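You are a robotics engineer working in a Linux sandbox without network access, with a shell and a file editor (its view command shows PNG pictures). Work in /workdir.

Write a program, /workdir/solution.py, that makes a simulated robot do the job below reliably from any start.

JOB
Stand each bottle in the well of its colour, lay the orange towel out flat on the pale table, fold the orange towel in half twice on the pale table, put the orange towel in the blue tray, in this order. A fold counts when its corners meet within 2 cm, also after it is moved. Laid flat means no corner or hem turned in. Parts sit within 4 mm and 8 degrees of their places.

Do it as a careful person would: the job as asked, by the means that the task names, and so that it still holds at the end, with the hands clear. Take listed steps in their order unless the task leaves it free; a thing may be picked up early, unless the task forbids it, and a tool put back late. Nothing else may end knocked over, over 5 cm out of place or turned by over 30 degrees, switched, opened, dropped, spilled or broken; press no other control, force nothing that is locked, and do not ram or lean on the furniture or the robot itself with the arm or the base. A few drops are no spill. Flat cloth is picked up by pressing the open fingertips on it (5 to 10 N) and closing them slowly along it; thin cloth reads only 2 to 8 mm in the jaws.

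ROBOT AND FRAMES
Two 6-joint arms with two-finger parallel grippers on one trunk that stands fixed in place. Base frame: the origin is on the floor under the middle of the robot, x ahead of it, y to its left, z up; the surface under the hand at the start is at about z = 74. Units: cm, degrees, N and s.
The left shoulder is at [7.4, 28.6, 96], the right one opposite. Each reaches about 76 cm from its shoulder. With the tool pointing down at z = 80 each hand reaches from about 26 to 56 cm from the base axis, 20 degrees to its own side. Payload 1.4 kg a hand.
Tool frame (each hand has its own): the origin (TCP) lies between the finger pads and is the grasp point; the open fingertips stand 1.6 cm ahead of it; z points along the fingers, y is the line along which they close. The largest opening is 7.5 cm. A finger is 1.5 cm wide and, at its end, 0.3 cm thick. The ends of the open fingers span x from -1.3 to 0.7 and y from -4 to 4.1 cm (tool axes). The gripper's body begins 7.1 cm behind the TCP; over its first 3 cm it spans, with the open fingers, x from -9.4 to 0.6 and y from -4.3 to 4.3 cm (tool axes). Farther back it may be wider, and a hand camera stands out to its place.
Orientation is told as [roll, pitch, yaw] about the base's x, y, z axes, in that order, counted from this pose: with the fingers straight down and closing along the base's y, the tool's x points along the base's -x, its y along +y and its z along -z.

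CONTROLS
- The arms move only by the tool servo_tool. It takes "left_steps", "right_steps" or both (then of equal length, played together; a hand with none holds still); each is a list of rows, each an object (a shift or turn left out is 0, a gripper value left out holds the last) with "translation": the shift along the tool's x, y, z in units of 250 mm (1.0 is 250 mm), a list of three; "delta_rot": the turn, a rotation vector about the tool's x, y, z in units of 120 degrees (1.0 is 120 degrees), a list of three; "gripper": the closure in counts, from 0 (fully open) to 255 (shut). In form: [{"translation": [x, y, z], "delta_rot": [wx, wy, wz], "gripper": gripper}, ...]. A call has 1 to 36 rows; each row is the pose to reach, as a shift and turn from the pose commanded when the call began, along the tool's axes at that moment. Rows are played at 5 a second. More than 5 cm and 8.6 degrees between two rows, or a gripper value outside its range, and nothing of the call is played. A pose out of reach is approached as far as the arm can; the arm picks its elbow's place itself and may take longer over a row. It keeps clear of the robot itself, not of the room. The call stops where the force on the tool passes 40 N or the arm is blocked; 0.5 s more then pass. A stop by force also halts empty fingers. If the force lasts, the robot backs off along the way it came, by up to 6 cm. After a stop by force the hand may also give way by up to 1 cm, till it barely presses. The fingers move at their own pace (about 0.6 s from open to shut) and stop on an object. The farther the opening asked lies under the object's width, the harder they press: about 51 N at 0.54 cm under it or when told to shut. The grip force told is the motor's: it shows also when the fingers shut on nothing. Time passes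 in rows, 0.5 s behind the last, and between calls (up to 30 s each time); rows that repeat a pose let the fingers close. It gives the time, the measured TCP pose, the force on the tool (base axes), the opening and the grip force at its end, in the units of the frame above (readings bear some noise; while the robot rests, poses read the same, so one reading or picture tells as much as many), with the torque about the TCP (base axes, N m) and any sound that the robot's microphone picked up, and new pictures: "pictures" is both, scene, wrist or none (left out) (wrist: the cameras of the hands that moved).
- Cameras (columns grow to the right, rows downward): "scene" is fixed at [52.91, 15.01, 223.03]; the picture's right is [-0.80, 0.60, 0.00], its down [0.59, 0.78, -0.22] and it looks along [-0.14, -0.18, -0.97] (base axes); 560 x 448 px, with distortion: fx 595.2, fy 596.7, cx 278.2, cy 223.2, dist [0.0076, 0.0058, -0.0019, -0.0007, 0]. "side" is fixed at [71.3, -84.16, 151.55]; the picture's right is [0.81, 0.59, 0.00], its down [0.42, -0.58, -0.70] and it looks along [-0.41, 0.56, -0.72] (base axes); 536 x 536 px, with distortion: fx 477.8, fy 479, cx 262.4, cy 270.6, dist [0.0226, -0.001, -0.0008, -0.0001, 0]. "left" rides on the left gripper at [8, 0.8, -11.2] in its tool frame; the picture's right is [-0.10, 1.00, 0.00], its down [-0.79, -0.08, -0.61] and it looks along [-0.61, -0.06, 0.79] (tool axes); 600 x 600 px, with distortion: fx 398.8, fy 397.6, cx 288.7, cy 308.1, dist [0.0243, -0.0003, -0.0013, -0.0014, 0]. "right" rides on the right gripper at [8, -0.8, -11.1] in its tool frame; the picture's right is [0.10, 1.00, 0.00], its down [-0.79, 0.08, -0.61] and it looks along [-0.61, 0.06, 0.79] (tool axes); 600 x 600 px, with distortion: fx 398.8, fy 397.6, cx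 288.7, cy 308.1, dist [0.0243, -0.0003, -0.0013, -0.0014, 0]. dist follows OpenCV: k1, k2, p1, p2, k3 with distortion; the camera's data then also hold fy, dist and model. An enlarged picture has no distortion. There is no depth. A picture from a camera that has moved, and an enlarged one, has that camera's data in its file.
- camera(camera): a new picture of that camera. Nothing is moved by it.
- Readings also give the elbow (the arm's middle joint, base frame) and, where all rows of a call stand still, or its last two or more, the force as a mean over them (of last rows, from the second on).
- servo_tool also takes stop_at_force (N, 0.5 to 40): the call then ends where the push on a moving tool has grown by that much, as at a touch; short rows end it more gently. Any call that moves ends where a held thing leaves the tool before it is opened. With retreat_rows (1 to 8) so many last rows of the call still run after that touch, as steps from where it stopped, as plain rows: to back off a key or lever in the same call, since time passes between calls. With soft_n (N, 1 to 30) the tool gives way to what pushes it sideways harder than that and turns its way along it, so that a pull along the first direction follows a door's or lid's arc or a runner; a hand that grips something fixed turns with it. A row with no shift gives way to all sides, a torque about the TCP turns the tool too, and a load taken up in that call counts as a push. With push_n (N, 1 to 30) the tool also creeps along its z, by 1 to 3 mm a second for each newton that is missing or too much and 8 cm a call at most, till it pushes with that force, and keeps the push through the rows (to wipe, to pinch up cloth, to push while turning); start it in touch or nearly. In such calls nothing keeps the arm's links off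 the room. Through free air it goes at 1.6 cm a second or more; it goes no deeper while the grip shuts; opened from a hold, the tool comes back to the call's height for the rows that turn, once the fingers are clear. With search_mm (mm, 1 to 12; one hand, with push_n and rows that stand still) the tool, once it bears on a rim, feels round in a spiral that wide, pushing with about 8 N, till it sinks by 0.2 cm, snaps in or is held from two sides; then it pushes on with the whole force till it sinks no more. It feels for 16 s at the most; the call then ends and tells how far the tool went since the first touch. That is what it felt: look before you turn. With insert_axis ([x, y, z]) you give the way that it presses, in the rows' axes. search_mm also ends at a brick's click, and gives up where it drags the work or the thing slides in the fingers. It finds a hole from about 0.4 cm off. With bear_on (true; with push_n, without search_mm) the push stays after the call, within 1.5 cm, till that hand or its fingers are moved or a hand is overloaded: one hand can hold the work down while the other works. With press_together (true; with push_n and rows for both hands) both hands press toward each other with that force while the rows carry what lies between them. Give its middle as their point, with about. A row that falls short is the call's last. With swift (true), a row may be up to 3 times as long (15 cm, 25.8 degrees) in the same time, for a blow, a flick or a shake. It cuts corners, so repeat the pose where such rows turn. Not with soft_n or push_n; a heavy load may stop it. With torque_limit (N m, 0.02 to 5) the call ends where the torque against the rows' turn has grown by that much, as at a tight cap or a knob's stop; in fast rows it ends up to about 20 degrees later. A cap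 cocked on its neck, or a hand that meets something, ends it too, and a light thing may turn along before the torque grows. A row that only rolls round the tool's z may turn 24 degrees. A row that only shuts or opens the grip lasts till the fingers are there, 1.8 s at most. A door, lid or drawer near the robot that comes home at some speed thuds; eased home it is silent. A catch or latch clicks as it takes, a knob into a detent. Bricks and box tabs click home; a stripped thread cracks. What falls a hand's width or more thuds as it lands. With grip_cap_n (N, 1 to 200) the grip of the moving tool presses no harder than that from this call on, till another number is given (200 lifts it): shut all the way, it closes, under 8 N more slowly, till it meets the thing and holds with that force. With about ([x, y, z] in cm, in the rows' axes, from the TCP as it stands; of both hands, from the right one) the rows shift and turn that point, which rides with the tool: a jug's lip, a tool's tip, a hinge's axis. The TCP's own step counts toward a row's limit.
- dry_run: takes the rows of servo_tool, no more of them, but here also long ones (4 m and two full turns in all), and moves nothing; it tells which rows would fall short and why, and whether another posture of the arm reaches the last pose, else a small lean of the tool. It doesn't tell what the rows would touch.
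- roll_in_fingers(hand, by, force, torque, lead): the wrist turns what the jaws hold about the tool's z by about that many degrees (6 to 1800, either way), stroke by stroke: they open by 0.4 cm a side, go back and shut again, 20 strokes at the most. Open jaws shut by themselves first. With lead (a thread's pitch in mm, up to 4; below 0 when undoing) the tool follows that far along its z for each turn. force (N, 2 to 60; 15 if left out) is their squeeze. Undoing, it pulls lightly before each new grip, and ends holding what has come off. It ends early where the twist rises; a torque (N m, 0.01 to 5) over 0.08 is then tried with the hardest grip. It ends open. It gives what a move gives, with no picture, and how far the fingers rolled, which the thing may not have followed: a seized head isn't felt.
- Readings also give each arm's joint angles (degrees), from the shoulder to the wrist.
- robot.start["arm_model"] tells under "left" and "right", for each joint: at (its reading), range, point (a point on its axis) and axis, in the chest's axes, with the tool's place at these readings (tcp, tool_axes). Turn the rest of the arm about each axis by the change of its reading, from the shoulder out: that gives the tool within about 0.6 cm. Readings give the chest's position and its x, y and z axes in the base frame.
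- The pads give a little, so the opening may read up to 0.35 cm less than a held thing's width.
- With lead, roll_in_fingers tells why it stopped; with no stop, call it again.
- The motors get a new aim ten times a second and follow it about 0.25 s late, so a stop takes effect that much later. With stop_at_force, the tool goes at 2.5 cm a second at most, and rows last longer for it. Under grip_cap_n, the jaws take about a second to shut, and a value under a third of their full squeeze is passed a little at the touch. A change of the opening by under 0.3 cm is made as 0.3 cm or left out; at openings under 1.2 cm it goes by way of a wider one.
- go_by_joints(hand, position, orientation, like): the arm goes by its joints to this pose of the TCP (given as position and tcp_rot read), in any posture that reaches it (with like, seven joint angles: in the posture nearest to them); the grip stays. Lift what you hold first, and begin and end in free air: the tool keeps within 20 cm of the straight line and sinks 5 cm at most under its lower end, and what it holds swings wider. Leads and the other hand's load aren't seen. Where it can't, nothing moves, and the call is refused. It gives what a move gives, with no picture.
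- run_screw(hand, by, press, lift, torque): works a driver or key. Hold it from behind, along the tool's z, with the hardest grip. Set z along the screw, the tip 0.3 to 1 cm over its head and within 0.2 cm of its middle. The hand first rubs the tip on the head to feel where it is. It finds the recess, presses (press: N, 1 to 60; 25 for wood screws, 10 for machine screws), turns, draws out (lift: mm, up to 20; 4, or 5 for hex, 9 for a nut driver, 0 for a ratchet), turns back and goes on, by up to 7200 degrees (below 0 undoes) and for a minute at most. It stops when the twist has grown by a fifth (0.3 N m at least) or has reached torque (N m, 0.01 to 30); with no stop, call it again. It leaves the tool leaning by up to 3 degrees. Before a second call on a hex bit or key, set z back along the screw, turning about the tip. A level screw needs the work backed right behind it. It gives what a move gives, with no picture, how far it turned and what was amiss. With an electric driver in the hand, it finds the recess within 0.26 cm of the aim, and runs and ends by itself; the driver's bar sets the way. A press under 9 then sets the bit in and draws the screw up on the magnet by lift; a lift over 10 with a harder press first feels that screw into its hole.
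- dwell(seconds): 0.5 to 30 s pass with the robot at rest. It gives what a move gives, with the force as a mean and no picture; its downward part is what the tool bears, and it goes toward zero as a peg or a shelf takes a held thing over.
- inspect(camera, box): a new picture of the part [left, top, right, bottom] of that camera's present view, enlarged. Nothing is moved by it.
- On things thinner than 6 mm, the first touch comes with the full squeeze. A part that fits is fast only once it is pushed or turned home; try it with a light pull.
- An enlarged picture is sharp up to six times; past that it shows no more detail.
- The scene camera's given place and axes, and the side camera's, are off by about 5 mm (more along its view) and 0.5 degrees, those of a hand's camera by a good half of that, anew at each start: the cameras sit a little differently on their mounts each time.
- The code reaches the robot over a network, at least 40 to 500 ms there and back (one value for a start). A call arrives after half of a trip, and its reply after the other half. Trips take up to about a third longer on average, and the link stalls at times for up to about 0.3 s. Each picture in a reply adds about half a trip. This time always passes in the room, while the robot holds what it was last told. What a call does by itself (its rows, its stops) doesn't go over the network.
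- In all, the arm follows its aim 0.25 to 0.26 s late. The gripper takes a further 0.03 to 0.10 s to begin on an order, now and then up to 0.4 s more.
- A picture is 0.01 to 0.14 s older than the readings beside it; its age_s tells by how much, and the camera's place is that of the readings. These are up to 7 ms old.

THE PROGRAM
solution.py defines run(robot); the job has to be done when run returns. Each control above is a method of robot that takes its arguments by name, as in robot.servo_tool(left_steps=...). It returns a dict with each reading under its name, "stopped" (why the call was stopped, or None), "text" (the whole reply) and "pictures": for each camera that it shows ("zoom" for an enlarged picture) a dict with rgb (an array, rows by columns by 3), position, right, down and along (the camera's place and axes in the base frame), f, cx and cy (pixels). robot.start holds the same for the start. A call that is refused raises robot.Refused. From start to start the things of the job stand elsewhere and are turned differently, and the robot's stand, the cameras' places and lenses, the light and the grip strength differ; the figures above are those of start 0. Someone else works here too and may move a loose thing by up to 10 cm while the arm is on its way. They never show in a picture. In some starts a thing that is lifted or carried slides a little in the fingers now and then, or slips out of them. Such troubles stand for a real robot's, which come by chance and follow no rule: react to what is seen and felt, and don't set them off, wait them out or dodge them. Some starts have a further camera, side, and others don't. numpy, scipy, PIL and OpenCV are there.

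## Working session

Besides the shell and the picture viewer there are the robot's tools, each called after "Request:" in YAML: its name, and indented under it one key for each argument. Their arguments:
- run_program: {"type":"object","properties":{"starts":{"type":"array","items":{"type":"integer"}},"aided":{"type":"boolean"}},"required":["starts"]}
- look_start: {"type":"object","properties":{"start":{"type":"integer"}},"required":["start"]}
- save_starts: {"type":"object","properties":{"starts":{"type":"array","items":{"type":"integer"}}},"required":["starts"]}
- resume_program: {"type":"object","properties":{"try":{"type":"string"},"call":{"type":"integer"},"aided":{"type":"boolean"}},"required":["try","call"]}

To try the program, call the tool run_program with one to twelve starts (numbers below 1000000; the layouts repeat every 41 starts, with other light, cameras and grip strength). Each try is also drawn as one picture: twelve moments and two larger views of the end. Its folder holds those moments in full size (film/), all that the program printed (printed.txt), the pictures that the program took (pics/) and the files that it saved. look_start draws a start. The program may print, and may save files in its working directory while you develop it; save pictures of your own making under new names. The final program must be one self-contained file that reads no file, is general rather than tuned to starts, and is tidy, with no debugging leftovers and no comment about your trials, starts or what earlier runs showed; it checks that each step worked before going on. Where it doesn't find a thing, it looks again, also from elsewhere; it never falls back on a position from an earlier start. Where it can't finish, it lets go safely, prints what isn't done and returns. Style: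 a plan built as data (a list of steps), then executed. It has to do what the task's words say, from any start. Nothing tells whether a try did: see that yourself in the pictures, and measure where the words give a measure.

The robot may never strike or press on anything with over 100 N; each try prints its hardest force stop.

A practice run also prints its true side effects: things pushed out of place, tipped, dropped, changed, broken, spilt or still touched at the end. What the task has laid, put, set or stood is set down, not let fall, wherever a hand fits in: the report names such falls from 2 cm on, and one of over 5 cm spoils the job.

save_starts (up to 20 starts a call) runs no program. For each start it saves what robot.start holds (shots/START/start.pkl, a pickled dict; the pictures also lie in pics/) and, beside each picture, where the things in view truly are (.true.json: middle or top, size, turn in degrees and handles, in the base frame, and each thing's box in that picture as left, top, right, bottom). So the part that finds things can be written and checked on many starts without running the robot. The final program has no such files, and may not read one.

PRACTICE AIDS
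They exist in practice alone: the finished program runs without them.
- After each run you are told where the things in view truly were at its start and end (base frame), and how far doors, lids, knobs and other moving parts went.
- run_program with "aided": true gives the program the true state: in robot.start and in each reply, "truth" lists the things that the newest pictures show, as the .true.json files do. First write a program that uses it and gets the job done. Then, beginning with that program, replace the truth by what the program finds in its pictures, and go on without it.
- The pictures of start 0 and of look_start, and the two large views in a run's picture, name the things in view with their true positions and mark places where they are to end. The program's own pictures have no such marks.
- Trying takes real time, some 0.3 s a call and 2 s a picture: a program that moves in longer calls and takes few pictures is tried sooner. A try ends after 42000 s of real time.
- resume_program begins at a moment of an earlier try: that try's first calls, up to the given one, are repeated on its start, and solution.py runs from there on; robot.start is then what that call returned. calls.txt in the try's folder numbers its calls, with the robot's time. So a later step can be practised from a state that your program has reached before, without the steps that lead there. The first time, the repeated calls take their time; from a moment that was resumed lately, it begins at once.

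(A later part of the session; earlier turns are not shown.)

View /workdir/viz/a.jpg

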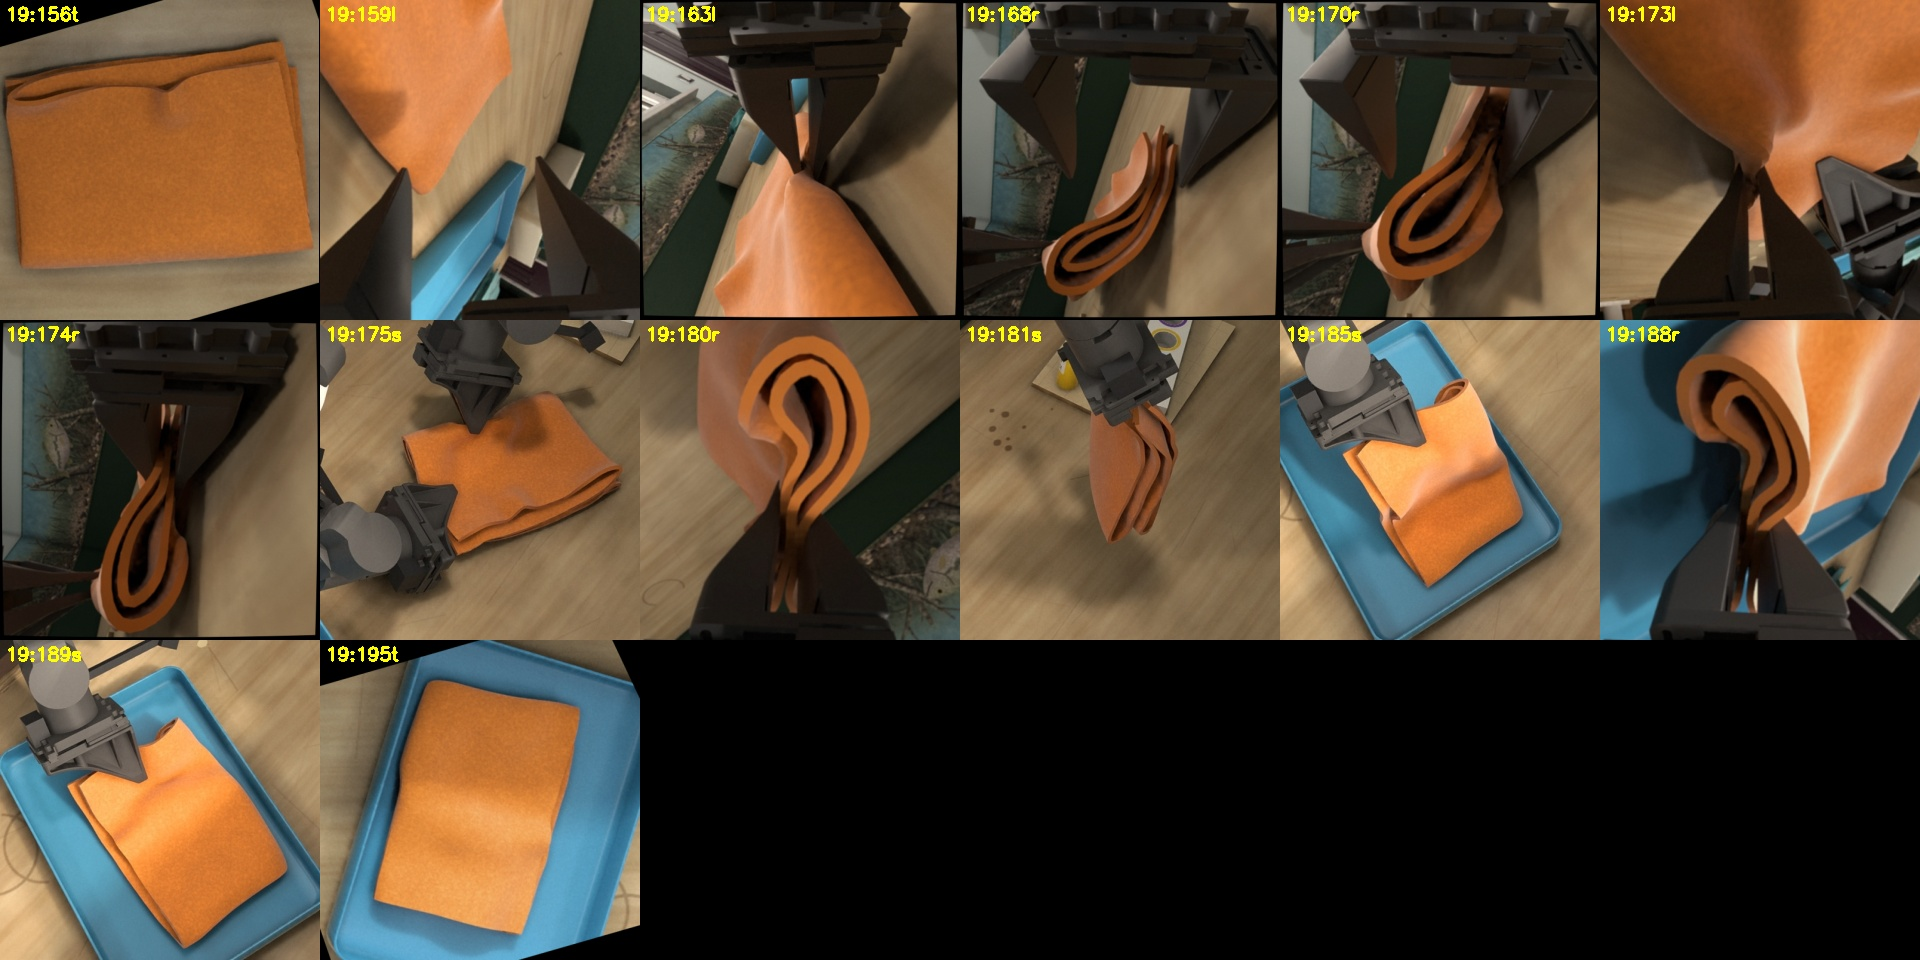

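```bash
cd /workdir; cat > /tmp/e.py <<'E'
import sys;sys.path.insert(0,'/workdir/dev')
from ed import *
sub('p7_cloth','EMPTY_JAWS = 0.12','EMPTY_JAWS = 0.03')
sub('p7_cloth','''def gather(rig, pinches, poses, last=0.0):
    """Press open fingertips on the cloth, and close them along it to the last width."""''','''def gather(rig, pinches, poses):
    """Press open fingertips on the cloth, and close them along it."""''')
sub('p7_cloth','np.arange(opening, max(last, 1.2), -0.5), last]','np.arange(opening, 1.2, -0.5), 0]')
sub('p7_cloth','rig.set_jaws(poses, last, push_n','rig.set_jaws(poses, 0.0, push_n')
sub('p2_reach','''    if stopped == OUT_OF_REACH and len(goals) > 1:''','''    if stopped == OUT_OF_REACH:''')
sub('p8_towel','''
# How corners are pinched: how far from the near edge, and how far the jaws are open, turned and tilted.
# Two layers are taken nearly square to the edge, or the outer one would go slack between the hands.
Grip = namedtuple("Grip", "layers depth opening splay tilt")
SINGLE, DOUBLE = Grip(1, 3.5, 5.8, SPLAY, 1.5), Grip(2, 4.6, 6.7, 12.0, 6.5)
''','')
fn('p8_towel','take_edge','''
def take_edge(rig, room, lane, corners):
    """Pinch up the corners of the towel's near edge; gives the hands' yaws, and their span when taut."""
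    line, corners, pinches, then = edge_between(*corners), dict(zip(HANDS, corners)), {}, {}
    for hand, side in HANDS.items():
        anchor = corners[hand] + line.R @ [3.5, -2.7 * side, LAYER]
        pinches[hand] = Pinch(anchor, bearing(line.R[:, 0]) - side * SPLAY, 5.8, 1.5)
        end = Pose(placed(lane, local(line, anchor) + 3 * UP), lane.R)
        then[hand] = joined(end, inverted(Pose(anchor, line.R)))
    cost, poses = plan_pinches(rig, pinches, room.obstacles(), 6, then)
    dbg("take edge", cost, {h: (yaw_of(p.R).round(), p.R[:, 2]) for h, p in poses.items()})  #dbg
    if np.isinf(cost):
        raise Trouble("the towel's corners are out of reach")
    hover(rig, poses, room.obstacles(), pinches["left"].opening)
    for hand in HANDS:
        confirm_towel(rig, room, hand, corners[hand] + 1.4 * UP)
    pinned = pinch_cloth(rig, pinches, poses)
    dbg_hold(rig)  #dbg
    insets = sum(side * (corners[hand] - pinned[hand]) @ line.R[:, 1] for hand, side in HANDS.items())
    return ({hand: yaw_to_cloth(pinches[hand], poses[hand]) for hand in HANDS},
            TOWEL_WIDTH + 1.4 - insets)
''')
fn('p8_towel','taut_span','')
fn('p8_towel','glance','')
fn('p8_towel','nudge','')
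fn('p8_towel','fold_towel','')
fn('p6_towel_see','find_far_edge','')
s=open('/workdir/src/p6_towel_see.py').read();i=s.index('def find_crease');open('/workdir/src/p6_towel_see.py','w').write(s[:i])
sub('p8_towel','''    yaws, holds = take_edge(rig, room, corners, SINGLE, lane, -SPLAY)
    over, span = partial(station, yaws, edge_between(*corners)), taut_span(TOWEL_WIDTH, holds, SINGLE)
''','''    yaws, span = take_edge(rig, room, lane, corners)
    over = partial(station, yaws, edge_between(*corners))
''')
sub('p8_towel','''        rig.call("dwell", seconds=1.0)
        if PICS''','''        for _ in range(3):
            rig.call("dwell", seconds=0.8)
            if rig.arms[hand].opening < 1:
                break
        if PICS''')
sub('p8_towel','Pose(lane.p * [1, 0.55, 1], lane.R), 14)','Pose(lane.p * [1, 0.55, 1], lane.R), 15)')
fn('p8_towel','exchange_corner','''
def take_next_tip(rig, room, lane, hands, spot):
    """Let the first of these hands go, and pinch up the tip of the towel that lies near a spot."""
    let_go(rig, {hands[0]: lane.R[:, 0]}, room.obstacles())
    clear_view(rig, spot + circle(12), room.obstacles(), hands)
    room.towel = find_towel(rig.look_around(spot, 26), partial(behind_arms, rig))
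    dbg_side(rig)  #dbg
    tips = [tip for tip in tips_near(room.towel, spot, 2.5) if norm(tip - spot) < 15]
    return take_tip(rig, room, lane, hands, tips[:2])


def trail_corner(rig, room, lane, hand):
    """Trail a caught corner out and pinch it from the table, so that the towel hangs open from it."""
    hang(rig, room, lane, hand, CAUGHT)
    carry(rig, [station({hand: CAUGHT}, lane, ahead, height, 12, -150, 60, lean) for ahead, height, lean
                in ((9, 42, 45), (8, 19, 40), (19, 12, 35), (30, 3, 25))], room.obstacles(), speed=17)
    spot = at_height(rig.arms[hand].tip, TABLE_Z) + 2 * lane.R[:, 0]
    return take_next_tip(rig, room, lane, [hand, opposite(hand)], spot)


def exchange_corner(rig, room, lane, yaws, hand):
    """Lay a hand's end of the diagonal away, and take the corner beside the other end; gives its yaw."""
    pair = partial(paired, hand)
    for speed, rest, places in LAYING_AWAY:
        carry(rig, [station(yaws, lane, pair(ahead, 9), pair(height + 1, 9), 24, pair(-130, -50), 60, pair(45, 0))
                    for ahead, height in places], room.obstacles(), speed=speed, rest=rest)
    return take_next_tip(rig, room, lane, [hand], placed(lane, [8, 12 * HANDS[hand], 0]))[1]
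''')
sub('p8_towel','''            if diagonal:
                yaws[low] = exchange_corner(rig, room, lane, yaws, low)
            if not diagonal or yaw == CAUGHT:
                high, yaw = low, yaws[low]
                continue
''','''            if not diagonal:
                high, yaw = low, CAUGHT
                high, yaw = trail_corner(rig, room, lane, low)
                continue
            yaws[low] = exchange_corner(rig, room, lane, yaws, low)
''')
sub('p8_towel','''            if mishaps > 1 or high''','''            if mishaps > 2 or high''')
s=open('/workdir/src/p8_towel.py').read()
i=s.index('# The hands rise from the near edge');j=s.index('def plan_slide')
s=s[:i]+'''# The hands pinch so many layers, inset from the sides and with their jaws so far open. They lift them
# through places (height, lean), and lay them down in legs (speed, rest, places (ahead, height, lean)).
# They lean so far that the bend under them makes up for the bend at the table.
Fold = namedtuple("Fold", "layers inset opening lifting laying")
FIRST_FOLD = Fold(1, 2.0, 5.0, [(12, 0), (23.5, 20)], [
    (12, 4, [(39, 23, 56)]), (6, 0, [(37, 21.8, 56), (24, 15.3, 56)]), (12, 0, [(16, 7, 40), (10, 2, 25)])])
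SECOND_FOLD = Fold(2, 2.6, 7.4, [(8, 0), (14.5, 20)], [
    (12, 4, [(31, 14, 56)]), (5, 0, [(30, 11, 56), (23, 7, 56)]), (8, 0, [(17, 2.8, 42)])])


'''+s[j:]
i=s.index('def take_middle');j=s.index('def has_size')
s=s[:i]+'''def take_middle(rig, room, fold, ends, goal):
    """Pinch up both ends of the line where the crease is to be; gives the hands' yaws."""
    line, width, height = edge_between(*ends), norm(ends[0] - ends[1]), fold.layers * LAYER
    pinches = {hand: Pinch(placed(line, [fold.opening / 2, side * (width / 2 - fold.inset), height]),
                           bearing(line.R[:, 0]), fold.opening, 0, 0) for hand, side in HANDS.items()}
    cost, poses = plan_pinches(rig, pinches, room.obstacles(), 0.5,
                               dict.fromkeys(HANDS, joined(goal, inverted(line))))
    dbg("take middle", cost, line.p, {h: (yaw_of(p.R).round(), p.R[:, 2]) for h, p in poses.items()})  #dbg
    if np.isinf(cost):
        raise Trouble("the towel's middle is out of reach")
    hover(rig, poses, room.obstacles(), fold.opening)
    for hand, point in zip(HANDS, ends):
        confirm_towel(rig, room, hand, point + (height + 0.8) * UP)
        descend(rig, hand, shifted(poses[hand], UP), 0.15)
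    pinned = pinch_cloth(rig, pinches, {hand: shifted(arm.aim, -UP) for hand, arm in rig.arms.items()}, True)
    dbg("pinned", {h: local(line, p) for h, p in pinned.items()}, [a.opening for a in rig.arms.values()]); dbg_hold(rig, True)  #dbg
    return {hand: yaw_to_cloth(pinches[hand], poses[hand]) for hand in HANDS}


def fold_towel(rig, room, fold, ends):
    """Lift the towel by its middle till the halves hang together, and draw them back to the robot."""
    obstacles = room.obstacles()
    lane, (ahead, height, lean) = plan_lane(obstacles)[1], fold.laying[-1][2][-1]
    yaws = take_middle(rig, room, fold, ends, Pose(placed(lane, [ahead, 0, height]), lane.R @ turn("y", -lean)))
    over, span, room.laid = partial(station, yaws), hand_span(rig) + 0.4, "folded"
    stations = [over(edge_between(*ends), 0, height, span, 0, 25, lean) for height, lean in fold.lifting]
    for speed, rest, places in fold.laying:
        stations += [over(lane, ahead, height, span, 0, 30, lean) for ahead, height, lean in places]
        carry(rig, stations, obstacles, 9, speed=speed, rest=rest)
        dbg_side(rig, 18)  #dbg
        stations = []
    let_go(rig, dict.fromkeys(HANDS, -lane.R[:, 0]), obstacles)
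    room.packet_facing = 0.0
    survey_towel(rig, room, 2 * fold.layers * LAYER)


def halve_towel(rig, room):
    """The crease is measured from the far hem, which hung free and so lies straightest."""
    sheet = fit_sheet(room.towel)
    if norm((placed(sheet.pose, [0, 12.6, 0]) - shoulder("left"))[:2]) > 50:
        slide_towel(rig, room, sheet.pose, [0], [16], [((-back, 10.5), (-back, -10.5)) for back in (13, 9)])
        survey_towel(rig, room)
    corners = fit_sheet(room.towel).corners
    fold_towel(rig, room, FIRST_FOLD, corners[[3, 2]] + 22.6 * unit(corners[:2] - corners[[3, 2]]))


def quarter_towel(rig, room):
    corners = fit_sheet(room.towel).corners
    fold_towel(rig, room, SECOND_FOLD, (corners[:2] + corners[[3, 2]]) / 2)


'''+s[j:]
open('/workdir/src/p8_towel.py','w').write(s)
sub('p9_job','partial(fold_towel, fold=SECOND_FOLD), is_quartered,\n                     recover_towel','quarter_towel, is_quartered, recover_towel')
E
python3 /tmp/e.py; grep -n "fold_towel\|find_far\|find_crease\|SINGLE\|DOUBLE" src/p*.py; python3 dev/z3.py 2>&1 | tail -1; cat dev/z3.py | head -30; python3 dev/s.py 062_start10 6 320 80 140
```

```text
src/p8_towel.py:506:def fold_towel(rig, room, fold, ends):
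src/p8_towel.py:530:    fold_towel(rig, room, FIRST_FOLD, corners[[3, 2]] + 22.6 * unit(corners[:2] - corners[[3, 2]]))
src/p8_towel.py:535:    fold_towel(rig, room, SECOND_FOLD, (corners[:2] + corners[[3, 2]]) / 2)
ValueError: need at least one array to concatenate
# section of the lifted packet in the plane 2 cm ahead of the lower fingertip
import sys,os;sys.path.insert(0,'/workdir/dev');os.chdir('/tmp')
from v import *
from sol import *
I=[];N=[]
for a in sys.argv[1:]:
    r,n=a.split('/');v=[v for v in views(r) if v.n==int(n)][0]
    T=v.tools['right'];T=Pose(*T);low=placed(T,FINGERTIP)-3.75*to_upper_finger(T.R);f=unit(T.R[:,2]*[1,1,0]);l=np.cross(UP,f)
    y,z=np.meshgrid(np.arange(-8,10,.04),np.arange(13,-1,-.04))
    P=at_height(low+2*f,74)+y[...,None]*l+z[...,None]*UP;px=v.pixel(P.reshape(-1,3)).reshape(*y.shape,2).astype(np.float32)
    im=cv2.remap(v.rgb,px[...,0],px[...,1],1)
    for k in range(0,450,50): im[:,k]=im[:,k]//2+100
    for k in range(25,350,50): im[k]=im[k]//2+100
    im[:,200]=im[325]=(0,255,255)
    L=placed(Pose(*v.tools['left']),FINGERTIP)-at_height(low+2*f,74);print(a,'low z',low[2]-74,'lifter',L@f,L@l,L[2])
    I.append(im);N.append(a)
cv2.imwrite('/workdir/viz/a.jpg',np.hstack(I)[...,::-1])
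17
```

View /workdir/viz/a.jpg

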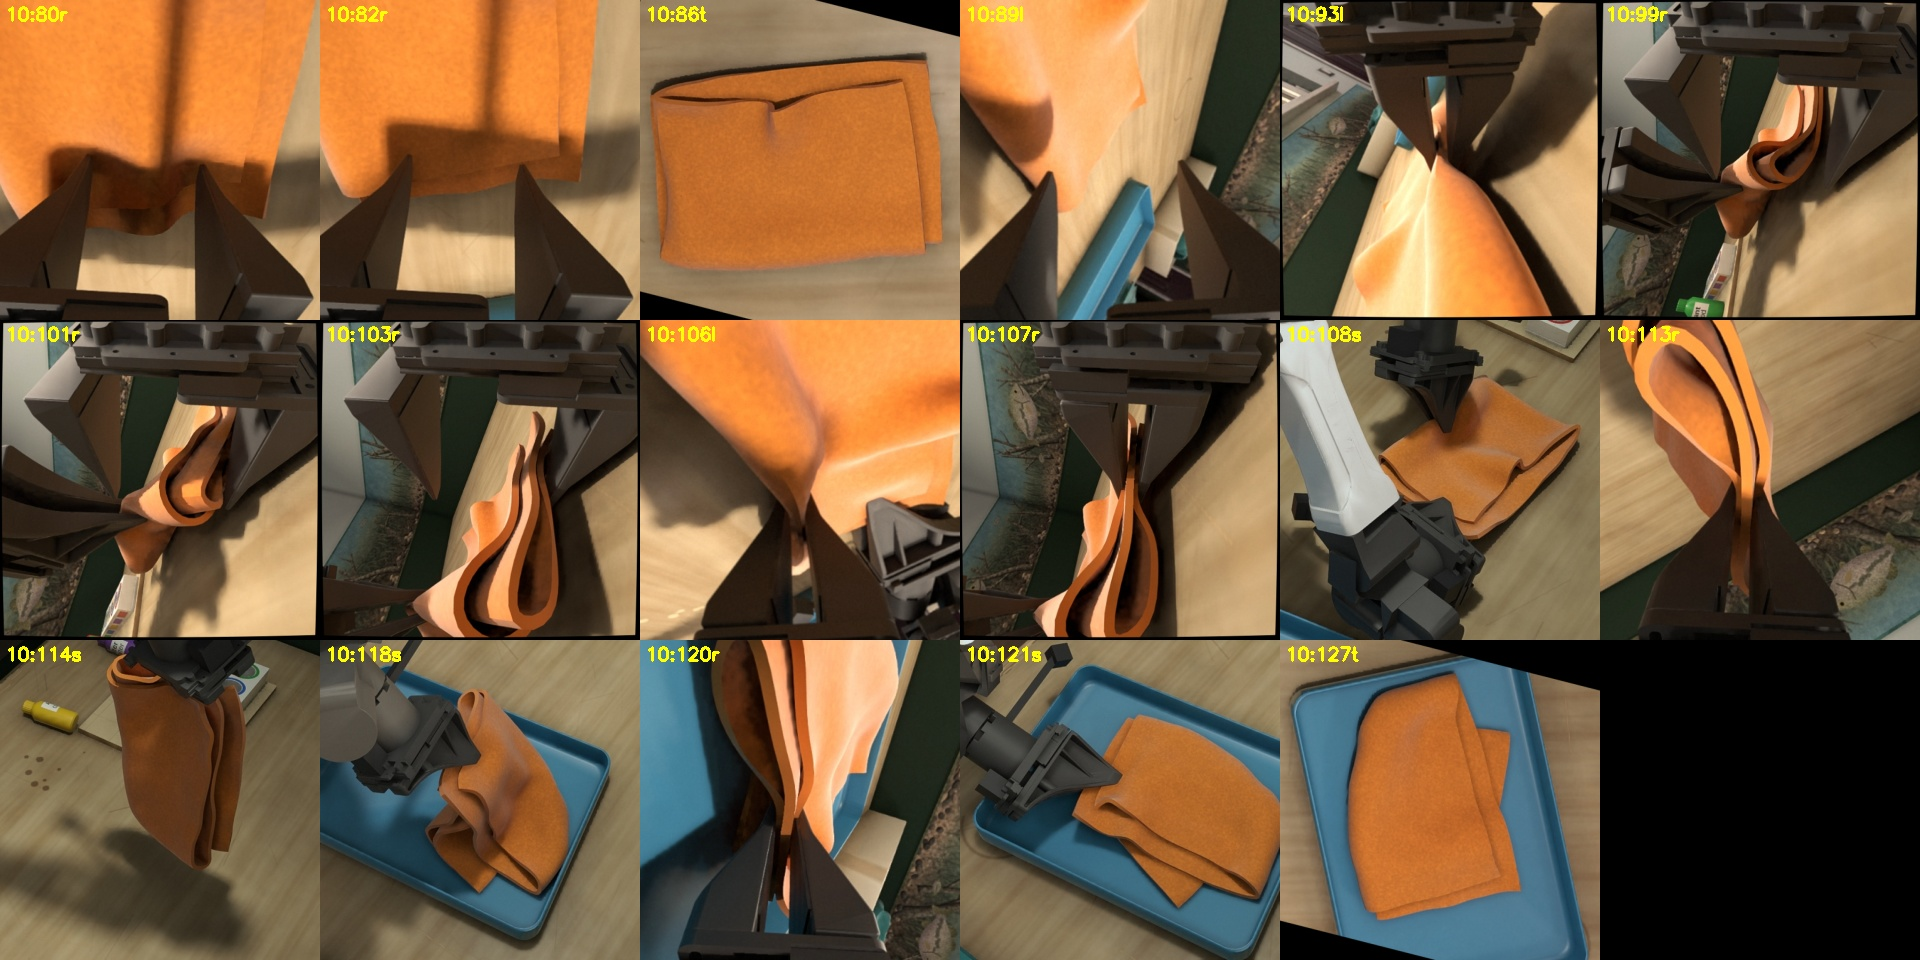

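```bash
cd /workdir; cat > /tmp/e.py <<'E'
import sys;sys.path.insert(0,'/workdir/dev')
from ed import *
sub('p8_towel','((0.5, 8.5), (3.5, 6), (3.5, -1.5))','((0.5, 8.5), (3.5, 6), (3.5, 0))')
fn('p8_towel','plan_lay','''
def plan_lay(rig, obstacles, tray, yaw):
    """How far along the tray the right hand can begin to lay the towel, and how far it can lean at the end."""
    def cost(ahead, height, tilt):
        ahead, tilt = np.broadcast_arrays(ahead, tilt)
        return awkwardness(rig, "right", tip_pose(
            tray.p + np.outer(ahead, tray.R[:, 0]) + height * UP,
            tray.R @ attitude(yaw, 0, -np.sign(yaw) * tilt)), obstacles + [PLATE_BERTH], 3.6)

    ahead, tilt = np.arange(17.5, 3, -2), np.arange(10, 61, 5)
    first = np.argmin(cost(ahead, 24, 60) + cost(ahead, 18, 60) - ahead)
    last = np.argmin(cost(-7.3, 2.4, tilt) + cost(-11, 5.4, tilt - 15) - tilt)
    dbg("lay", ahead[first], tilt[last])  #dbg
    return ahead[first], tilt[last]
''')
fn('p8_towel','put_in_tray','''
def put_in_tray(rig, room):
    """Carry the folded towel by its hems, and lay it along the tray toward the robot.

    Its hanging end is drawn in over the far rim, which keeps its halves together.
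    """
    yaw, hems = take_hems(rig, room)

    def along(line, *places):
        return [sloping("right", yaw, line, [ahead, 0, height], tilt) for ahead, height, tilt in places]

    carry(rig, along(hems, (5, 8, 62), (9, 16, 58), (12, 24, 58)), room.obstacles(), speed=10)
    dbg_hold(rig, True)  #dbg
    for _ in range(3):
        tray, obstacles = room.tray, room.obstacles(but=["tray"]) + tray_walls(room.tray)
        first, tilt = plan_lay(rig, obstacles, tray, yaw)
        carry(rig, along(tray, (first, 24, 60)), obstacles, speed=10)
        survey_tray(rig, room)
        if norm(room.tray.p - tray.p) < 2:
            break
    dbg_side(rig, 18)  #dbg
    carry(rig, along(room.tray, (first, 18, 60), (0.7 * first, 14.5, 60)), obstacles, speed=5)
    dbg_side(rig, 18)  #dbg
    carry(rig, along(room.tray, (0.3 * first, 10, 55), (-2, 5.5, min(tilt + 15, 55)), (-7.3, 2.2, tilt)),
          obstacles, speed=6)
    dbg_hold(rig, True)  #dbg
    aim = rig.arms["right"].aim
    rig.move({"right": [shifted(aim, tilt / 55 * to_upper_finger(aim.R))]}, speed=3, opening=[2, 3, 3.8],
             loaded=True)
    rig.move({"right": [tip_pose(*along(room.tray, (-11, 5.4, tilt - 15))[0][0]["right"])]}, speed=8)
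    survey_towel(rig, room, 4 * LAYER)
''')
E
python3 /tmp/e.py; python3 - <<'E'
import re
p='/workdir/dev/w1.py';s=open(p).read()
s=s.replace("fold_towel(rig,room,SECOND_FOLD)","quarter_towel(rig,room)")
s=s.replace("sol.exchange_corner=ex","""sol.exchange_corner=ex
_tr=sol.trail_corner
def tr(rig,room,lane,hand): S['trail']=HANDS[hand];r=_tr(rig,room,lane,hand);S['trail']=0;return r
sol.trail_corner=tr""")
s=s.replace("sol.find_towel=lambda *a:diamond(","sol.find_towel=lambda *a:diamond([31+s%3,6*S['trail'],0],140+s%5*20) if S.get('trail') else diamond(")
s=s.replace("Pose(placed(lane,[26,0,0]),R),14.8","Pose(placed(lane,[21,0,0]),R),14.8")
open(p,'w').write(s)
E
python3 dev/build.py tt; time dev/w.sh; python3 - <<'E'
import sys;sys.path.insert(0,'/workdir/dev')
import common,numpy as np
for s in range(30):
    T=common.truth(s);t=T['blue tray']
    if s==0: print(list(T),t)
E
```

```text
2630 lines
  !! left [ 31.57   2.69 112.81] [-48.08 -25.06 119.5   12.47   2.93   0.95] slack 55.5 clear -0.6
  !! left [ 30.9    1.97 113.27] [-53.07 -24.23 117.83  13.68  11.64   3.83] slack 57.2 clear -0.8
5 6 gap 4.6 [ 23. -15.] 0.0 [] 574s sim 12s cpu
  !! left [ 31.98   6.78 113.84] [-37.75 -29.96 119.5   17.61  -9.27  -3.04] slack 55.5 clear -0.6
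  !! left [ 31.47   5.97 114.31] [-43.32 -29.64 118.33  18.2   -0.01  -0.  ] slack 56.7 clear -1.4
10 0 gap 5.8 [23.  -9.5] 0.0 [] 500s sim 11s cpu
12 6 gap 4.5 [ 23.8 -12.5] -4.0 [('fold1', "the towel's middle is out of reach")] 493s sim 11s cpu
  !! left [30.08  2.63 99.29] [-53.76 -22.91 149.43 -19.16  12.29   4.06] slack 25.6 clear -0.3
14 6 gap 4.7 [ 23. -13.] 0.0 [] 513s sim 11s cpu
  !! left [ 27.75   3.09 108.91] [-56.54 -22.59 115.42  29.18  14.08   9.92] slack 58.8 clear -0.3
16 0 gap 5.9 [23.  -6.5] 0.0 [] 507s sim 10s cpu
['white bottle holder', 'green treatment bottle', 'blue treatment bottle', 'yellow treatment bottle', 'purple treatment bottle', 'red treatment bottle', 'orange towel', 'pale table', 'towel tray', 'small project board', 'blue tray'] {'name': 'blue tray', 'centre': [32.7, -45.9, 75.7], 'size': [24.0, 33.0, 3.5], 'yaw': -67.0, 'tilt': 0, 'foot_top_z': [74.0, 77.5], 'box': [-26, 281, 3, 333]}
real	2m56.973s
user	5m38.942s
sys	0m4.737s
Traceback (most recent call last):
  File "<stdin>", line 4, in <module>
KeyError: 'blue tray'
```

```bash
cd /workdir; V=1 ONLY=fold1,fold2,put python3 dev/w1.py 12 2>&1 | grep -vE " mv " | cut -c1-220 | head -50; cat > /tmp/q.py <<'E'
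import sys;sys.path.insert(0,'/workdir/dev')
import common,numpy as np
for s in range(30):
    T=common.truth(s);print(s,[(k,v['centre'][:2],v['yaw']) for k,v in T.items() if 'bottle' not in k and k not in('orange towel','pale table','small project board')])
E
python3 /tmp/q.py | cut -c1-200
```

```text
take middle inf [ 43.75 -13.9   74.  ] {'left': (np.float64(85.0), array([-0.05, -0.59, -0.81])), 'right': (np.float64(86.0), array([ 0.,  0., -1.]))}
take middle 2.5024033650230137 [ 42.22 -14.29  74.  ] {'left': (np.float64(-89.0), array([ 0.01, -0.31, -0.95])), 'right': (np.float64(-89.0), array([-0.01,  0.5 , -0.87]))}
pinned {'left': array([-0.01,  8.06,  1.34]), 'right': array([-0.  , -8.07,  1.45])} [0.5, 0.5]
  carry [('l', array([42.08, -6.02, 82.  ]), array([-15.,  -0.,  -0.])), ('r', array([ 42.36, -22.55,  82.  ]), array([30.,  0., -0.]))] 1.8223807974184518
  carry [('l', array([42.08, -6.02, 88.5 ]), array([-15.,   0.,  -0.])), ('r', array([ 42.36, -22.55,  88.5 ]), array([30.,  0.,  0.]))] 2.2070913875030826
  carry [('l', array([55.3 , -6.42, 88.  ]), array([-15.,  -0.,  -0.])), ('r', array([ 54.15, -22.91,  88.  ]), array([15., -0., 30.]))] 1.9219947060598437
  carry [('l', array([54.3 , -6.35, 85.  ]), array([-15.,  -0.,  -0.])), ('r', array([ 53.15, -22.84,  85.  ]), array([15., -0., 30.]))] 1.5291214508615356
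  carry [('l', array([47.32, -5.86, 81.  ]), array([-15.,  -0.,  -0.])), ('r', array([ 46.17, -22.35,  81.  ]), array([15., -0., 30.]))] 1.5982713316119603
  carry [('l', array([41.34, -5.44, 76.8 ]), array([-15.,  -0.,  -0.])), ('r', array([ 40.18, -21.93,  76.8 ]), array([15., -0., 30.]))] 1.6777136020655095
spine 2.394183459460277 -101.89622382413997 [ 0.76 -0.39 -0.51]
scoop 1.361434796535778 -90.0 -11.0 [ 0.16  0.91 -0.37]
  carry [('l', array([ 38.93, -15.57,  76.6 ]), array([0., 0., 0.]))] 0.2699131200292462
  carry [('l', array([ 38.83, -14.83,  76.6 ]), array([0., 0., 0.]))] 0.002944974206985672
  carry [('l', array([ 38.76, -14.07,  76.6 ]), array([0., 0., 0.]))] 0.0027940734350577145
  carry [('l', array([ 38.71, -13.33,  76.6 ]), array([0., 0., 0.]))] 0.0023979733788160405
  carry [('l', array([ 39.48, -13.46,  80.5 ]), array([0., 0., 0.]))] 0.005849959373966785
  carry [('l', array([ 38.83, -13.35,  77.5 ]), array([0., 0., 0.]))] 0.2496163327920396
  carry [('r', array([ 43.67, -18.87,  82.  ]), array([0., 0., 0.]))] 0.02318595835186328
  carry [('r', array([ 44.36, -14.93,  90.  ]), array([0., 0., 0.]))] 0.02761122834575801
  carry [('r', array([ 44.89, -11.98,  98.  ]), array([0., 0., 0.]))] 0.02003164946199722
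lay 17.5 15
  carry [('r', array([ 51.49, -55.57,  98.  ]), array([0., 0., 0.]))] 0.6979045836694213
  carry [('r', array([ 51.49, -55.57,  92.  ]), array([0., 0., 0.]))] 0.018669755309026582
  carry [('r', array([ 46.59, -53.69,  88.5 ]), array([0., 0., 0.]))] 0.026815028047792268
  carry [('r', array([ 40.05, -51.18,  84.  ]), array([0., 0., 0.]))] 0.018983444067070216
  carry [('r', array([ 33.28, -48.58,  79.5 ]), array([0., 0., 0.]))] 0.09539772413946082
  carry [('r', array([ 28.33, -46.69,  76.2 ]), array([0., 0., 0.]))] 2.236494579223732
12 6 gap 4.5 [ 23.8 -12.5] -4.0 [('fold1', "the towel's middle is out of reach")] 83s sim 2s cpuTraceback (most recent call last):
  File "/tmp/q.py", line 4, in <module>
    T=common.truth(s);print(s,[(k,v['centre'][:2],v['yaw']) for k,v in T.items() if 'bottle' not in k and k not in('orange towel','pale table','small project board')])
                                  ~^^^^^^^^^^
KeyError: 'centre'
```

```bash
cd /workdir; cat > /tmp/q.py <<'E'
import sys,os; sys.path.insert(0,'/workdir/dev');os.chdir('/tmp')
from b1 import *
s=12
room=true_room(s);room.bottles={c:room.over_well(c,-WELL_DEPTH) for c in COLOURS};F=Fake(s);rig=Rig(F)
room.tray=frame(room.tray.p,(bearing(room.tray.R[:,0])+90)%180-90);room.tray=shifted(room.tray,-6*room.tray.R[:,1])
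for hand,p in (('left',[44.6,-1.3,74.6]),('right',[42.9,-26.5,74.6])):
  for yaw in (86,-94):
    for lean in range(-36,43,12):
        R=attitude(yaw)@turn_by([0,-lean,0]);P=tip_pose(p,R)
        print(hand,yaw,lean,[(round(float(rig.arms[hand].slack(shifted(P,z*UP))),1),round(float(clearance(hand,shifted(P,z*UP),room.obstacles(),5.)),1)) for z in (0,7,13.4)])
print(room.holder.pose.p,room.board.p)
for s in range(30):
    T=common.truth(s);print(s,[(k,v.get('centre',[0,0])[:2],v.get('yaw')) for k,v in T.items() if 'bottle' not in k and k not in('orange towel','pale table','small project board')])
E
python3 /tmp/q.py | cut -c1-200
```

```text
left 86 -36 [(4.5, -3.5), (4.5, -0.5), (4.5, 5.6)]
left 86 -24 [(3.2, -1.9), (3.2, 1.6), (3.2, 7.3)]
left 86 -12 [(0.7, -1.5), (0.7, 3.8), (0.7, 8.8)]
left 86 0 [(-2.8, 0.3), (-2.8, 5.3), (-2.8, 10.3)]
left 86 12 [(-7.2, 2.7), (-7.2, 6.8), (-47.8, 10.3)]
left 86 24 [(-44.0, 5.2), (-51.6, 8.3), (-58.1, 10.5)]
left 86 36 [(-52.4, 4.3), (-59.5, 8.6), (-65.8, 10.6)]
left -94 -36 [(-49.4, 1.7), (-56.0, 8.6), (-62.0, 10.5)]
left -94 -24 [(-41.9, 4.1), (-48.9, 8.5), (-55.1, 10.4)]
left -94 -12 [(-35.1, 5.5), (-42.5, 8.3), (-48.9, 10.3)]
left -94 0 [(8.1, 2.8), (-25.6, 8.2), (-43.2, 10.2)]
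left -94 12 [(37.5, 0.6), (25.6, 7.5), (0.2, 10.1)]
left -94 24 [(51.3, -1.3), (39.7, 4.9), (26.9, 10.0)]
left -94 36 [(56.6, -2.6), (52.2, 1.7), (40.1, 8.1)]
right 86 -36 [(31.0, 1.7), (21.1, 8.7), (10.3, 14.8)]
right 86 -24 [(40.2, 4.1), (28.9, 11.1), (17.1, 15.4)]
right 86 -12 [(47.0, 6.3), (34.7, 11.6), (22.2, 15.3)]
right 86 0 [(43.8, 8.1), (38.7, 11.5), (25.8, 15.1)]
right 86 12 [(38.3, 6.6), (38.3, 11.4), (28.0, 15.0)]
right 86 24 [(32.4, 3.8), (32.4, 10.8), (28.7, 14.9)]
right 86 36 [(25.7, 0.8), (25.7, 7.8), (25.7, 14.2)]
right -94 -36 [(43.4, -1.5), (40.3, 5.3), (28.4, 11.6)]
right -94 -24 [(37.0, 0.9), (37.0, 7.4), (29.6, 13.2)]
right -94 -12 [(31.1, 3.4), (31.1, 9.0), (29.1, 14.7)]
right -94 0 [(25.2, 5.7), (25.2, 10.5), (25.2, 15.2)]
right -94 12 [(19.0, 7.2), (19.0, 11.7), (19.0, 15.3)]
right -94 24 [(12.0, 7.3), (12.0, 11.8), (12.0, 15.4)]
right -94 36 [(3.8, 4.3), (3.8, 11.3), (3.8, 15.5)]
[44.7 19.  77.7] [39.7 19.2 74. ]
0 [('towel tray', [0, 0], -67.0), ('blue tray', [32.7, -45.9], -67.0)]
1 [('towel tray', [0, 0], -81.0)]
2 [('towel tray', [0, 0], -108.0), ('blue tray', [39.4, -49.1], -108.0)]
3 [('towel tray', [0, 0], -116.0), ('blue tray', [47.6, -54.4], -116.0)]
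4 [('towel tray', [0, 0], -112.0)]
5 [('towel tray', [0, 0], -84.0), ('blue tray', [40.7, -42.1], -84.0)]
6 [('towel tray', [0, 0], -110.0), ('blue tray', [45.7, -39.9], -110.0)]
7 [('towel tray', [0, 0], -89.0), ('blue tray', [38.4, -48.6], -89.0)]
8 [('towel tray', [0, 0], -73.0), ('blue tray', [39.1, -41.8], -73.0)]
9 [('towel tray', [0, 0], -65.0), ('blue tray', [37.1, -58.0], -65.0)]
10 [('towel tray', [0, 0], -79.0), ('blue tray', [43.9, -53.8], -79.0)]
11 [('towel tray', [0, 0], -78.0)]
12 [('towel tray', [0, 0], -111.0), ('blue tray', [37.3, -43.7], -111.0)]
13 [('towel tray', [0, 0], -96.0), ('blue tray', [39.0, -45.3], -96.0)]
14 [('towel tray', [0, 0], -95.0), ('blue tray', [36.6, -40.0], -95.0)]
15 [('towel tray', [0, 0], -88.0), ('blue tray', [34.3, -48.1], -88.0)]
16 [('towel tray', [0, 0], -94.0)]
17 [('towel tray', [0, 0], -106.0)]
18 [('towel tray', [0, 0], -99.0), ('blue tray', [40.9, -53.8], -99.0)]
19 [('towel tray', [0, 0], -107.0), ('blue tray', [43.2, -41.8], -107.0)]
20 [('towel tray', [0, 0], -90.0), ('blue tray', [39.7, -42.5], -90.0)]
21 [('towel tray', [0, 0], -78.0), ('blue tray', [35.7, -43.8], -78.0)]
22 [('towel tray', [0, 0], -110.0), ('blue tray', [44.6, -51.5], -110.0)]
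23 [('towel tray', [0, 0], -109.0), ('blue tray', [37.5, -57.2], -109.0)]
24 [('towel tray', [0, 0], -89.0), ('blue tray', [44.3, -46.4], -89.0)]
25 [('towel tray', [0, 0], -103.0), ('blue tray', [40.7, -44.9], -103.0)]
26 [('towel tray', [0, 0], -109.0), ('blue tray', [33.5, -46.2], -109.0)]
27 [('towel tray', [0, 0], -114.0), ('blue tray', [37.2, -36.5], -114.0)]
28 [('towel tray', [0, 0], -82.0), ('blue tray', [35.6, -43.0], -82.0)]
29 [('towel tray', [0, 0], -84.0), ('blue tray', [37.3, -38.7], -84.0)]
```

```bash
cd /workdir; cat > /tmp/e.py <<'E'
import sys;sys.path.insert(0,'/workdir/dev')
from ed import *
for n in ('take_middle','halve_towel','quarter_towel'): fn('p8_towel',n,'')
fn('p8_towel','fold_towel','''
def plan_middle(rig, room, fold, lane):
    """The cost, the ends of the line where the crease is to be, and the pinches and poses there."""
    corners, (ahead, height, lean) = fit_sheet(room.towel).corners, fold.laying[-1][2][-1]
    # The far hem hung free, and so lies straightest.
    sides = corners[:2] - corners[[3, 2]]
    ends = corners[[3, 2]] + np.maximum(norm(sides) / 2, fold.half)[:, None] * unit(sides)
    line, aside = edge_between(*ends), norm(ends[0] - ends[1]) / 2 - fold.inset
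    pinches = {hand: Pinch(placed(line, [fold.opening / 2, side * aside, fold.layers * LAYER]),
                           bearing(line.R[:, 0]), fold.opening, 0, 0) for hand, side in HANDS.items()}
    goal = Pose(placed(lane, [ahead, 0, height]), lane.R @ turn("y", -lean))
    cost, poses = plan_pinches(rig, pinches, room.obstacles(), 0.5,
                               dict.fromkeys(HANDS, joined(goal, inverted(line))))
    dbg("plan middle", cost, line.p, {h: (yaw_of(p.R).round(), p.R[:, 2]) for h, p in poses.items()})  #dbg
    return cost, ends, pinches, poses


def take_middle(rig, room, fold, lane):
    """Pinch up both ends of the towel's middle line; gives the hands' yaws and that line."""
    if plan_middle(rig, room, fold, lane)[0] > 16:
        slide_towel(rig, room, fit_sheet(room.towel).pose, [0], [16],
                    [((-share * fold.half, 9.5), (-share * fold.half, -9.5)) for share in (0.6, 0.4)])
        survey_towel(rig, room, fold.layers * LAYER)
    cost, ends, pinches, poses = plan_middle(rig, room, fold, lane)
    if np.isinf(cost):
        raise Trouble("the towel's middle is out of reach")
    hover(rig, poses, room.obstacles(), fold.opening)
    for hand, point in zip(HANDS, ends):
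        confirm_towel(rig, room, hand, point + (fold.layers * LAYER + 0.8) * UP)
        descend(rig, hand, shifted(poses[hand], UP), 0.15)
    pinned = pinch_cloth(rig, pinches, {hand: shifted(arm.aim, -UP) for hand, arm in rig.arms.items()}, True)
    dbg("pinned", {h: local(edge_between(*ends), p) for h, p in pinned.items()}, [a.opening for a in rig.arms.values()]); dbg_hold(rig, True)  #dbg
    return {hand: yaw_to_cloth(pinches[hand], poses[hand]) for hand in HANDS}, edge_between(*ends)


def fold_towel(rig, room, fold):
    """Lift the towel by its middle till the halves hang together, and draw them back to the robot."""
    obstacles = room.obstacles()
    lane = plan_lane(obstacles)[1]
    yaws, line = take_middle(rig, room, fold, lane)
    over, span, room.laid = partial(station, yaws), hand_span(rig) + 0.4, "folded"
    stations = [over(line, 0, height, span, 0, 25, lean) for height, lean in fold.lifting]
    for speed, rest, places in fold.laying:
        stations += [over(lane, ahead, height, span, 0, 30, lean) for ahead, height, lean in places]
        carry(rig, stations, obstacles, 9, speed=speed, rest=rest)
        dbg_side(rig, 18)  #dbg
        stations = []
    let_go(rig, dict.fromkeys(HANDS, -lane.R[:, 0]), obstacles)
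    room.packet_facing = 0.0
    survey_towel(rig, room, 2 * fold.layers * LAYER)
''')
sub('p8_towel','"layers inset opening lifting laying")','"layers half inset opening lifting laying")')
sub('p8_towel','Fold(1, 2.0,','Fold(1, 22.6, 2.0,')
sub('p8_towel','Fold(2, 2.6,','Fold(2, 14.4, 2.6,')
sub('p8_towel','# The hands pinch so many layers, inset from the sides and with their jaws so far open. They lift them\n# through places (height, lean), and lay them down in legs (speed, rest, places (ahead, height, lean)).\n# They lean so far',
 '# The hands pinch so many layers, at least half from the far edge and inset from the sides, with their\n# jaws so far open. They lift them through places (height, lean), and lay them down in legs (speed,\n# rest, places (ahead, height, lean)). They lean so far')
sub('p9_job','halve_towel, is_halved, recover_towel, 8, flat)','partial(fold_towel, fold=FIRST_FOLD), is_halved,\n                  recover_towel, 8, flat)')
sub('p9_job','quarter_towel, is_quartered, recover_towel','partial(fold_towel, fold=SECOND_FOLD), is_quartered,\n                     recover_towel')
E
python3 /tmp/e.py; sed -i 's/quarter_towel(rig,room)/fold_towel(rig,room,SECOND_FOLD)/; s/halve_towel(rig,room)/fold_towel(rig,room,FIRST_FOLD)/' dev/w1.py; python3 dev/build.py tt; V=1 ONLY=fold1,fold2 python3 dev/w1.py 2>&1 | grep -E "plan middle|gap|^slide" | awk '/^plan/{printf "%.1f ",$3;next}/^slide/{printf "S ";next}{print}' | cut -c1-150
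```

```text
2632 lines
0.3 0.3 5.4 5.4 0 0 gap 4.0 [ 23.8 -11. ] 4.0 [] 62s sim 2s cpu
1.9 1.9 2.0 2.0 1 0 gap 5.9 [ 23.  -14.5] 0.0 [] 60s sim 2s cpu
0.0 S 0.4 3.4 3.4 2 0 gap 4.5 [ 23.8 -13. ] -4.0 [] 73s sim 3s cpu
0.9 0.9 2.7 2.7 3 0 gap 4.1 [ 23.8 -16.5] -4.0 [] 64s sim 2s cpu
0.6 0.6 1.9 1.9 4 0 gap 5.8 [ 23. -12.] 0.0 [] 62s sim 2s cpu
1.0 1.0 2.4 2.4 5 6 gap 4.6 [ 23. -15.] 0.0 [] 66s sim 2s cpu
0.3 0.3 2.5 2.5 6 4.5 gap 4.8 [23.8 -6.5] -4.0 [] 60s sim 2s cpu
0.1 0.1 1.9 1.9 7 0 gap 5.7 [ 23. -11.] 0.0 [] 58s sim 2s cpu
0.0 S 0.4 5.0 5.0 8 10 gap 3.9 [ 23.8 -18.5] 4.0 [] 75s sim 3s cpu
2.3 2.3 4.2 4.2 9 0 gap 5.8 [ 23.  -17.5] 0.0 [] 58s sim 2s cpu
0.2 0.2 1.9 1.9 10 0 gap 5.8 [23.  -9.5] 0.0 [] 58s sim 2s cpu
2.2 2.2 2.0 2.0 11 0 gap 5.7 [ 23. -15.] 0.0 [] 60s sim 2s cpu
0.0 S 0.2 2.5 2.5 12 6 gap 4.5 [ 23.8 -12.5] -4.0 [] 72s sim 3s cpu
2.4 2.4 4.4 4.4 13 0 gap 4.7 [ 23.8 -12. ] -4.0 [] 66s sim 2s cpu
1.9 1.9 3.2 3.2 14 6 gap 4.7 [ 23. -13.] 0.0 [] 58s sim 2s cpu
0.2 0.2 1.9 1.9 15 0 gap 6.1 [ 23.  -11.5] 0.0 [] 61s sim 2s cpu
0.2 0.2 1.9 1.9 16 0 gap 5.9 [23.  -6.5] 0.0 [] 59s sim 2s cpu
0.1 0.1 1.9 1.9 17 0 gap 5.9 [23. -5.] 0.0 [] 61s sim 2s cpu
0.5 0.5 2.2 2.2 18 0 gap 6.0 [ 23.  -16.5] 0.0 [] 70s sim 2s cpu
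0.2 0.2 2.2 2.2 19 0 gap 6.3 [23.  -4.5] 0.0 [] 60s sim 2s cpu
1.2 1.2 5.8 5.8 20 6 gap 4.9 [ 23.  -16.5] 0.0 [] 64s sim 2s cpu
0.2 0.2 2.3 2.3 21 0 gap 5.3 [23.  -8.5] 0.0 [] 61s sim 2s cpu
0.3 0.3 2.1 2.1 22 0 gap 5.7 [ 23. -13.] 0.0 [] 58s sim 2s cpu
0.0 S 1.6 2.9 2.9 23 0 gap 5.5 [ 23.8 -19.5] -4.0 [] 74s sim 3s cpu
2.5 2.5 2.8 2.8 24 4.5 gap 4.7 [ 23. -19.] 0.0 [] 65s sim 2s cpu
0.1 0.1 1.9 1.9 25 0 gap 5.9 [23. -8.] 0.0 [] 59s sim 2s cpu
0.3 0.3 2.5 2.5 26 3 gap 4.6 [ 23. -13.] 0.0 [] 61s sim 2s cpu
0.5 0.5 2.8 2.8 27 4.5 gap 4.4 [24.6 -3.5] -8.0 [] 67s sim 2s cpu
0.1 0.1 2.2 2.2 28 0 gap 5.5 [23. -8.] 0.0 [] 60s sim 2s cpu
0.4 0.4 4.8 4.8 29 7.5 gap 5.1 [ 23.8 -14.5] 4.0 [] 62s sim 2s cpu
```

```bash
cd /workdir; python3 - <<'E'
import sys;sys.path.insert(0,'/workdir/dev')
from ed import *
sub('dbg',"""def dbg_cap():
    if _S['t'] > CAP: raise Capped""","""def dbg_cap(more=0):
    if _S['t'] > CAP + more: raise Capped""")
sub('p9_job','dbg("STEP", step.name, room.tries[step.name]); dbg_cap()','dbg("STEP", step.name, room.tries[step.name]); dbg_cap(60 if "flat" in step.name else 200)')
E
cat > src/tv.py <<'E'
PICS=True;CAP=230
def all_seated(room): return True
_run2=run
def run(robot):
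    global SECOND_FOLD
    k=int(abs(robot.start['left_position'][0])*100+.5)%3;L=(44,56,68)[k];dbg('VARIANT',L)
    SECOND_FOLD=SECOND_FOLD._replace(laying=[(s,r,[(a,h,L if l==56 else l) for a,h,l in p]) for s,r,p in SECOND_FOLD.laying])
    _run2(robot)
E
python3 dev/build.py tv; python3 - <<'E'
import pickle
for s in range(30):
    try: d=pickle.load(open(f'/workdir/shots/{s}/start.pkl','rb'));print(s,int(abs(d['left_position'][0])*100+.5)%3,'side' in d['pictures'],end=' | ')
    except Exception as e: print(s,e)
E
```

```text
2638 lines
0 0 True | 1 0 True | 2 2 True | 3 0 True | 4 0 True | 5 2 True | 6 0 True | 7 0 True | 8 1 True | 9 1 True | 10 0 True | 11 2 True | 12 0 True | 13 1 True | 14 1 True | 15 0 True | 16 2 True | 17 0 True | 18 0 True | 19 1 True | 20 2 True | 21 2 True | 22 0 True | 23 0 True | 24 2 True | 25 1 True | 26 1 True | 27 0 True | 28 1 True | 29 0 True | 
```

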